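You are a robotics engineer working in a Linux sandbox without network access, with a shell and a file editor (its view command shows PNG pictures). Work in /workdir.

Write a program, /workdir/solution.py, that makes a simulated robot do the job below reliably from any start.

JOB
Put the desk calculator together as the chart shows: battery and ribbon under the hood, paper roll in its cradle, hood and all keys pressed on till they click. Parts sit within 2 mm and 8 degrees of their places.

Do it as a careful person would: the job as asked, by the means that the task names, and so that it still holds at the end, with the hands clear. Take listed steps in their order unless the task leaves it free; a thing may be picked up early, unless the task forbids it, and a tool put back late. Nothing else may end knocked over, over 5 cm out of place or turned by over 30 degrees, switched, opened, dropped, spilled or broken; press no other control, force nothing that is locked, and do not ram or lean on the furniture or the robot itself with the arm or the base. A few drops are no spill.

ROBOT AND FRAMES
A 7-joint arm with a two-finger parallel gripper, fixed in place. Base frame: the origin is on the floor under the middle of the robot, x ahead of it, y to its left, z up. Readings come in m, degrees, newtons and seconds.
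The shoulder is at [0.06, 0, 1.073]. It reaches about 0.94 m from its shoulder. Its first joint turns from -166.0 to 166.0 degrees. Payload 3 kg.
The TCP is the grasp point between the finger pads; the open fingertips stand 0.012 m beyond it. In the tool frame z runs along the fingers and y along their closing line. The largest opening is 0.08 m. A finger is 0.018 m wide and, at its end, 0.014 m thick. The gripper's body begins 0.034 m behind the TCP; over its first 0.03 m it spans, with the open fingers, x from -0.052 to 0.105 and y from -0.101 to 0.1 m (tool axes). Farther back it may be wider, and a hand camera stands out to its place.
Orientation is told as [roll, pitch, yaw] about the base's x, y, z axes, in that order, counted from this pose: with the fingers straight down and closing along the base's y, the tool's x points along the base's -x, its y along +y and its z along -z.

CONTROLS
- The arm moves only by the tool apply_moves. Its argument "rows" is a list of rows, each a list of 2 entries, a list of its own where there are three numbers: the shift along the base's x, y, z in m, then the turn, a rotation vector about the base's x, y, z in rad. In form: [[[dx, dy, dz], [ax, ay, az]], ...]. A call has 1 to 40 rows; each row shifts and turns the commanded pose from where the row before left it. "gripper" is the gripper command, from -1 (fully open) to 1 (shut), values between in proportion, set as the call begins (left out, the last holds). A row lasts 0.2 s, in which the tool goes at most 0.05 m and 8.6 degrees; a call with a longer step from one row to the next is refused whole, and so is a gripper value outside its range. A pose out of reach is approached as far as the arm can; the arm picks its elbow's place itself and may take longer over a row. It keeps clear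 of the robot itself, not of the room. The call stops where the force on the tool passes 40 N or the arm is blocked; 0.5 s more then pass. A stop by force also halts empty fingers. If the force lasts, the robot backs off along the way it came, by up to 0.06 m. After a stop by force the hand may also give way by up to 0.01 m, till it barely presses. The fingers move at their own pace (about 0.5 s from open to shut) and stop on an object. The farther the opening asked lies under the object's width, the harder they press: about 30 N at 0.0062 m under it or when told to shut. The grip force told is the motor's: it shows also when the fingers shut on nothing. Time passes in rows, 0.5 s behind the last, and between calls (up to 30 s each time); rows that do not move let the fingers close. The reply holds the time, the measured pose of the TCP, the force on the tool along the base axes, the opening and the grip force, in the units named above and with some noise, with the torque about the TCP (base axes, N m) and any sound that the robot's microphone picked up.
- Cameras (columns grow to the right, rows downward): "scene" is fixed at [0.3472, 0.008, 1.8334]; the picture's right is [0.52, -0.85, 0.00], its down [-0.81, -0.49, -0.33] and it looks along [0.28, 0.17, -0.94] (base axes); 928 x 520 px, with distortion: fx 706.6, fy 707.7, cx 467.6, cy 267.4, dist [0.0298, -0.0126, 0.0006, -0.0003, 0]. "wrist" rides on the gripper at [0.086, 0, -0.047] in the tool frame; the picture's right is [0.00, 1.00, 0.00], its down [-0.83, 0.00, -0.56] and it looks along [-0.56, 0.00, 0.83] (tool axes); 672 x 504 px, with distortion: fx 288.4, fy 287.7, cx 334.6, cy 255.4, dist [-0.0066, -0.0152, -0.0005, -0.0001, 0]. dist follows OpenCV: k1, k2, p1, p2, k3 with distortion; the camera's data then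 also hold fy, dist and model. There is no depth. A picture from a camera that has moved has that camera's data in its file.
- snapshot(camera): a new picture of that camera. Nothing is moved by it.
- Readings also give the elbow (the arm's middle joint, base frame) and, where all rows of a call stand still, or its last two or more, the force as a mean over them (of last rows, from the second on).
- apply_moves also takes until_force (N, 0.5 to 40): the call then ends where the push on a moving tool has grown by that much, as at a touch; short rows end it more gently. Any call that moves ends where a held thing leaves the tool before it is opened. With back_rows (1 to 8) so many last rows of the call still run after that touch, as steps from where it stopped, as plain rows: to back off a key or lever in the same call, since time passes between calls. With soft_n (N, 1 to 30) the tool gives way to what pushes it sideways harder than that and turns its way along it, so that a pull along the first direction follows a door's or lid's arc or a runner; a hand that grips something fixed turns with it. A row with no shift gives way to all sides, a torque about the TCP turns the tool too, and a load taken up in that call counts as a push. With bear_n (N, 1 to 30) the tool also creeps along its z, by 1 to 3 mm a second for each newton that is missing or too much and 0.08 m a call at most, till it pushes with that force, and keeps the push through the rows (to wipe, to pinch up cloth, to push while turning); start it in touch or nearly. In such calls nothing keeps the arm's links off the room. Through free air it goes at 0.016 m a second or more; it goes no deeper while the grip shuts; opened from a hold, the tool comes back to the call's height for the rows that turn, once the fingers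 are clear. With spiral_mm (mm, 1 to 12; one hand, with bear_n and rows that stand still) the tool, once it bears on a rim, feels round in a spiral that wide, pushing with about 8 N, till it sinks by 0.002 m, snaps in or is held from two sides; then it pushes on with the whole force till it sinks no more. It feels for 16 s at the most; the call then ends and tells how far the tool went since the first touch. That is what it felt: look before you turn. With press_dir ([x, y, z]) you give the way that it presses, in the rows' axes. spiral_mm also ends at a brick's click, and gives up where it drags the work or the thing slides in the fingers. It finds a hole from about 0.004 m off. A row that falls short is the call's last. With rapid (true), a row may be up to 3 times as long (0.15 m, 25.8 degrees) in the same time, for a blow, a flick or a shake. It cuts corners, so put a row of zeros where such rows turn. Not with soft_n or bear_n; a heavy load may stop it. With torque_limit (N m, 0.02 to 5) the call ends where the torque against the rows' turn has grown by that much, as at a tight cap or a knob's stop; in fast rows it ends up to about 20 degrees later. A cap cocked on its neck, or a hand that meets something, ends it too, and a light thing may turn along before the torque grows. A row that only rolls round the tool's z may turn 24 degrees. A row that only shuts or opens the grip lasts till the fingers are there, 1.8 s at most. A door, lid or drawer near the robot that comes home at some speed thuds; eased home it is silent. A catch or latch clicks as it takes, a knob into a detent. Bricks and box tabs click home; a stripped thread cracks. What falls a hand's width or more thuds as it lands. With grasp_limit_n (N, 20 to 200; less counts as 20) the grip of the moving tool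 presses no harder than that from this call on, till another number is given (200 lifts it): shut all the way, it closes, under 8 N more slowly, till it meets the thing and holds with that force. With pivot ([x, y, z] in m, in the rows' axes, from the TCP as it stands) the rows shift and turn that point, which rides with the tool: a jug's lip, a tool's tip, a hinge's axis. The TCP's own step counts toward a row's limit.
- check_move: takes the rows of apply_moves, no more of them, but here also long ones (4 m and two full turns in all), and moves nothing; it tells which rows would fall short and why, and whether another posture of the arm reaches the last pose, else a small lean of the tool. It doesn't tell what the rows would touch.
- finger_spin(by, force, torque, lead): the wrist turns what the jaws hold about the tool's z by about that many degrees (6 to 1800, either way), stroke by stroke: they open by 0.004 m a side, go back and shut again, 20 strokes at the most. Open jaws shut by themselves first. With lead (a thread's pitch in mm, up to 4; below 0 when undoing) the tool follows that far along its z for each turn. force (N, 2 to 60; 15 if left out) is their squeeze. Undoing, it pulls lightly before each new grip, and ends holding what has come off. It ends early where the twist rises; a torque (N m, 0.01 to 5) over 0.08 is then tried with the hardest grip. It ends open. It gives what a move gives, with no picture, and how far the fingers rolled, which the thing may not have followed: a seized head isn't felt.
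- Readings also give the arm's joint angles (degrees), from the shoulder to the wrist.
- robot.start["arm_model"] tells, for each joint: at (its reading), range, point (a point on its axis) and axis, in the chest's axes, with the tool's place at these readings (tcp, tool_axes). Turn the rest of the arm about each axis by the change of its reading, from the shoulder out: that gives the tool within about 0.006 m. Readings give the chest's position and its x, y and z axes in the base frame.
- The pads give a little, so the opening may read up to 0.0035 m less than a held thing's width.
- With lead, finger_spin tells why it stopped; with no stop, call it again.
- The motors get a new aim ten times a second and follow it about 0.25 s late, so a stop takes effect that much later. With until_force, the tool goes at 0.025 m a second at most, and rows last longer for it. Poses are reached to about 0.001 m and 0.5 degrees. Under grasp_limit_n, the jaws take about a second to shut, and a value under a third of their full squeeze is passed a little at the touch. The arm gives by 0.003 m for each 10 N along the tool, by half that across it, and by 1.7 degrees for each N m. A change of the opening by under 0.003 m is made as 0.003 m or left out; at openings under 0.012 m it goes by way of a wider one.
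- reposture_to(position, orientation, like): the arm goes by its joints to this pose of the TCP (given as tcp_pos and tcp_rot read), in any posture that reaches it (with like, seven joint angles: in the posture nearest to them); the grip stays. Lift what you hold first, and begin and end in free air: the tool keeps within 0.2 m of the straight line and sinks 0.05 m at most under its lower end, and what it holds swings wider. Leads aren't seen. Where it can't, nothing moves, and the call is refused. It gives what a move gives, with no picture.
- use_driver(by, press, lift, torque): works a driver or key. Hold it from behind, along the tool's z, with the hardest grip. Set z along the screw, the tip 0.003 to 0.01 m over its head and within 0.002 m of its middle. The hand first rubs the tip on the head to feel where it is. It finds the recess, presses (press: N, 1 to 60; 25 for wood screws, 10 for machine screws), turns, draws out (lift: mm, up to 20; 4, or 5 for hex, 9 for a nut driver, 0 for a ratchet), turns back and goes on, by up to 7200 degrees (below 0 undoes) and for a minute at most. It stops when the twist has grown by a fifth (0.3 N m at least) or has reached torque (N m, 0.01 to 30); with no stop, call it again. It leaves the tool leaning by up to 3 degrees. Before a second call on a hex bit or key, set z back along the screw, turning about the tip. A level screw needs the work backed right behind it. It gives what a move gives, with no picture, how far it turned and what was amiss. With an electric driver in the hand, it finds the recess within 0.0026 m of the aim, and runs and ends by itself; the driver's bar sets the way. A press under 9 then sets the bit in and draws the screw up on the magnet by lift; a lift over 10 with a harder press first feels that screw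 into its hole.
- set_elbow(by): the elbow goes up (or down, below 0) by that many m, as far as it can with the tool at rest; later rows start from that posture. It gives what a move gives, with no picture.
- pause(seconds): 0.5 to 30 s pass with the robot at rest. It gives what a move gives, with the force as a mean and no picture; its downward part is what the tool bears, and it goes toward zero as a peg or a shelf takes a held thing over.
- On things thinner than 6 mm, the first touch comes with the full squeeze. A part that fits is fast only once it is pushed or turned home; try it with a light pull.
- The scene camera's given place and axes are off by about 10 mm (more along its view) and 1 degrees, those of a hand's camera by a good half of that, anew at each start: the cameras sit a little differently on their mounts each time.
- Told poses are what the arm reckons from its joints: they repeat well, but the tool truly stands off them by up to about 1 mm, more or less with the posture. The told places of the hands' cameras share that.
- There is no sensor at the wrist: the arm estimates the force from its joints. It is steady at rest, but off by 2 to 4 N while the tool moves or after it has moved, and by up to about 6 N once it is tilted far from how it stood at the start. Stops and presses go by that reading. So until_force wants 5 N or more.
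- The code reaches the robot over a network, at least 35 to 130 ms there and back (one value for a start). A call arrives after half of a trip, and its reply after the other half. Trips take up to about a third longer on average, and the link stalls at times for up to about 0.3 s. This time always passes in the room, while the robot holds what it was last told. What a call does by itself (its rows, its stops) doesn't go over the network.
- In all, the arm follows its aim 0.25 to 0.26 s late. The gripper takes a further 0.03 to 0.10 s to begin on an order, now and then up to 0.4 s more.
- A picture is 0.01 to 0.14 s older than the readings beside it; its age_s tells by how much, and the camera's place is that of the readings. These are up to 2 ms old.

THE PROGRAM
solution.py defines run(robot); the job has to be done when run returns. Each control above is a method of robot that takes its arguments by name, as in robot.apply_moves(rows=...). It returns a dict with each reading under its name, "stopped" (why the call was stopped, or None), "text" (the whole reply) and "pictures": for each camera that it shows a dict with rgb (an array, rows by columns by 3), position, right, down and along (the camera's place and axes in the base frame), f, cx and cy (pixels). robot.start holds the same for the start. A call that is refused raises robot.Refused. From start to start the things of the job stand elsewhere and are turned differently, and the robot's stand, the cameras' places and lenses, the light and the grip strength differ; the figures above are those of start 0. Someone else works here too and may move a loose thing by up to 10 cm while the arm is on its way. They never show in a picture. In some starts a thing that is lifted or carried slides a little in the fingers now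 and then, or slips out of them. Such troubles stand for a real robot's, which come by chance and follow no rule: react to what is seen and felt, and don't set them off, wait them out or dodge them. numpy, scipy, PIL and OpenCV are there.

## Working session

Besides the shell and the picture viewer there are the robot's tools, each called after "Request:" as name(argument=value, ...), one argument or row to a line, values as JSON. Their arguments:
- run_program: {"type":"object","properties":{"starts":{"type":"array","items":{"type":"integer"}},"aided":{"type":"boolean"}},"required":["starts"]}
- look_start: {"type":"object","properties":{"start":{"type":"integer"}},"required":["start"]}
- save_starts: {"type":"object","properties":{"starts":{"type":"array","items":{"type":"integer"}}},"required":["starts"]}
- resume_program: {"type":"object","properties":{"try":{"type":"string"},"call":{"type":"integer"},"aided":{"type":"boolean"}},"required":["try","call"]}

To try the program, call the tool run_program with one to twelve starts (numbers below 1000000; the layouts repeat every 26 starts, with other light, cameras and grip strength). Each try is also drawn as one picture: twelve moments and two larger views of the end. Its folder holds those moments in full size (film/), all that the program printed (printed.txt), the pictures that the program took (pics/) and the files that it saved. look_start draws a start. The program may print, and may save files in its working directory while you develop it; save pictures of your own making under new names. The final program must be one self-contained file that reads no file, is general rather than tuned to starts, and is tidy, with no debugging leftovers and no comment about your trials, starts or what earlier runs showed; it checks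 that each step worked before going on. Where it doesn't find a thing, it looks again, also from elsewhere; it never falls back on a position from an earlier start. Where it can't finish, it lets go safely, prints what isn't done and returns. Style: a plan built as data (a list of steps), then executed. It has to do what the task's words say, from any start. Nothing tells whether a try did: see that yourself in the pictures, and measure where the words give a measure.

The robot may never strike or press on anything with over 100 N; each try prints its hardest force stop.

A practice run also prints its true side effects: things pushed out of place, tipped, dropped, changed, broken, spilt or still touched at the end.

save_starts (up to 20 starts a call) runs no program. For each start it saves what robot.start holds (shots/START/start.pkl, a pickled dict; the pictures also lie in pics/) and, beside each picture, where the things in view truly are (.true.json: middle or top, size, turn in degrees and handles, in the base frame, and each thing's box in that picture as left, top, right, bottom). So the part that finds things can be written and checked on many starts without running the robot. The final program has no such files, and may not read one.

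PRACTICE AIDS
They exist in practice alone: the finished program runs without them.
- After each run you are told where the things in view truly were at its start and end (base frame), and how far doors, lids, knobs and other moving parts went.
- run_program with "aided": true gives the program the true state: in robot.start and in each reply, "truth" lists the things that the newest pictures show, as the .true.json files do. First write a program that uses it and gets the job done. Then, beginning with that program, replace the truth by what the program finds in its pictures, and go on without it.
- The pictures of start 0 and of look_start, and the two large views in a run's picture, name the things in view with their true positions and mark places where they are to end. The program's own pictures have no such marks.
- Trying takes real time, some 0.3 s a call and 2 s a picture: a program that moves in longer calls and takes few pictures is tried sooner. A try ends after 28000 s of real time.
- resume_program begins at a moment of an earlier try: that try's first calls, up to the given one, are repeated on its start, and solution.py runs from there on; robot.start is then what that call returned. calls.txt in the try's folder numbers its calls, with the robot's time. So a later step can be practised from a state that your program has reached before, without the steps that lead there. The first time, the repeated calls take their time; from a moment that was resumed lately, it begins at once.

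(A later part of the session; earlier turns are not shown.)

View /tmp/a.png

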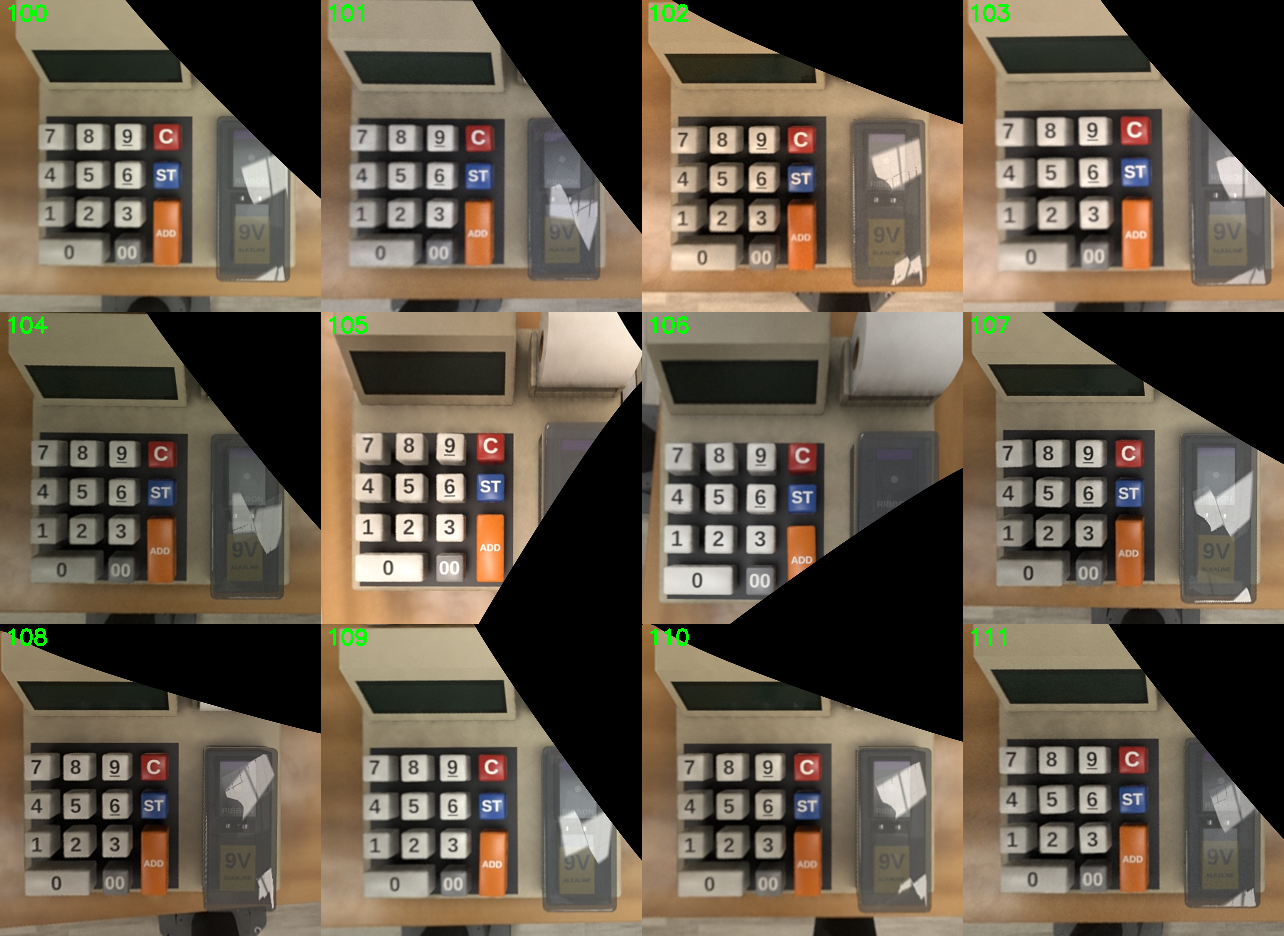

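```bash
cd /workdir; ls -d runs/*_start27; d=$(ls -d runs/*_start27 | tail -1); head -8 $d/printed.txt | cut -c1-200; tail -3 $d/printed.txt | cut -c1-200; head -14 $d/dev.txt | cut -c1-210; cp $d/film/00_0s.png /tmp/b.png; python3 -c "
import cv2,glob,sys,numpy as np
fs=sorted(glob.glob('$d/film/*.png')); cv2.imwrite('/tmp/b.png',np.hstack([cv2.resize(cv2.imread(f),(640,360)) for f in (fs[0],fs[-1])]))"
```

```text
runs/022_start27
runs/023_start27
runs/024_start27
runs/025_start27
0.0
20 0.15 1.6 -45 would fall short: row 1, 2, 3, 4, 5, 6, 7, 8 (row 1: the arm would meet the robot's body; short by 0.043 m and
20 0.15 1.6 -90 would fall short: row 1, 2, 3, 4, 5, 6, 7, 8 (row 1: the arm would meet the robot's body; short by 0.043 m and
20 0.15 1.6 -135 would fall short: row 1, 2, 3, 4, 5, 6, 7, 8 (row 1: the arm would meet the robot's body; short by 0.043 m and
20 0.15 1.8 -45 would fall short: row 1, 2, 3, 4, 5, 6, 7, 8 (row 1: the arm would meet the robot's body; short by 0.043 m and
20 0.15 1.8 -90 would fall short: row 1, 2, 3, 4, 5, 6, 7, 8 (row 1: the arm would meet the robot's body; short by 0.043 m and
20 0.15 1.8 -135 would fall short: row 1, 2, 3, 4, 5, 6, 7, 8 (row 1: the arm would meet the robot's body; short by 0.043 m and
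20 0.15 1.95 -45 would fall short: row 1, 2, 3, 4, 5, 6, 7, 8 (row 1: the arm would meet the robot's body; short by 0.043 m and
40 0.3 1.95 -45 would fall short: row 1, 2, 3, 4, 5, 6, 7, 8 (row 1: the arm would meet the robot's body; short by 0.251 m and
40 0.3 1.95 -90 would fall short: row 1, 2, 3, 4, 5, 6, 7, 8 (row 1: the arm would meet the robot's body; short by 0.251 m and
40 0.3 1.95 -135 would fall short: row 1, 2, 3, 4, 5, 6, 7, 8 (row 1: the arm would meet the robot's body; short by 0.251 m andhead: cannot open 'runs/025_start27/dev.txt' for reading: No such file or directory
```

View /tmp/b.png

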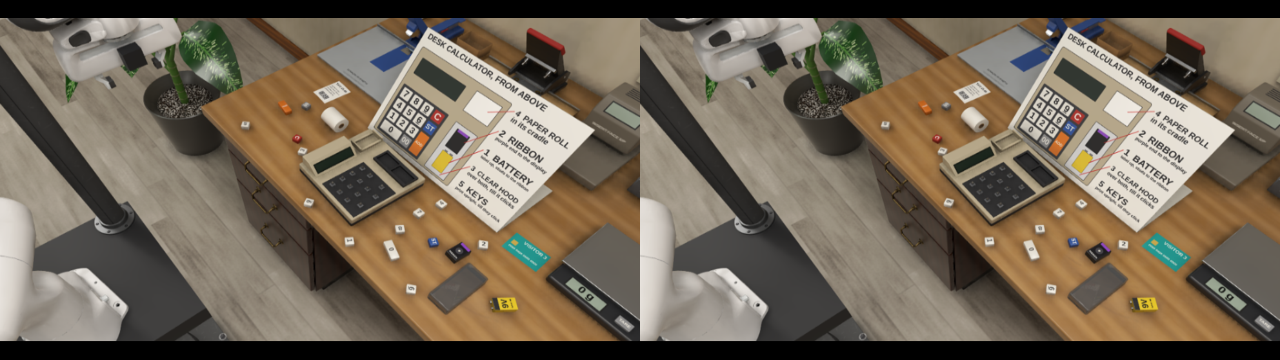

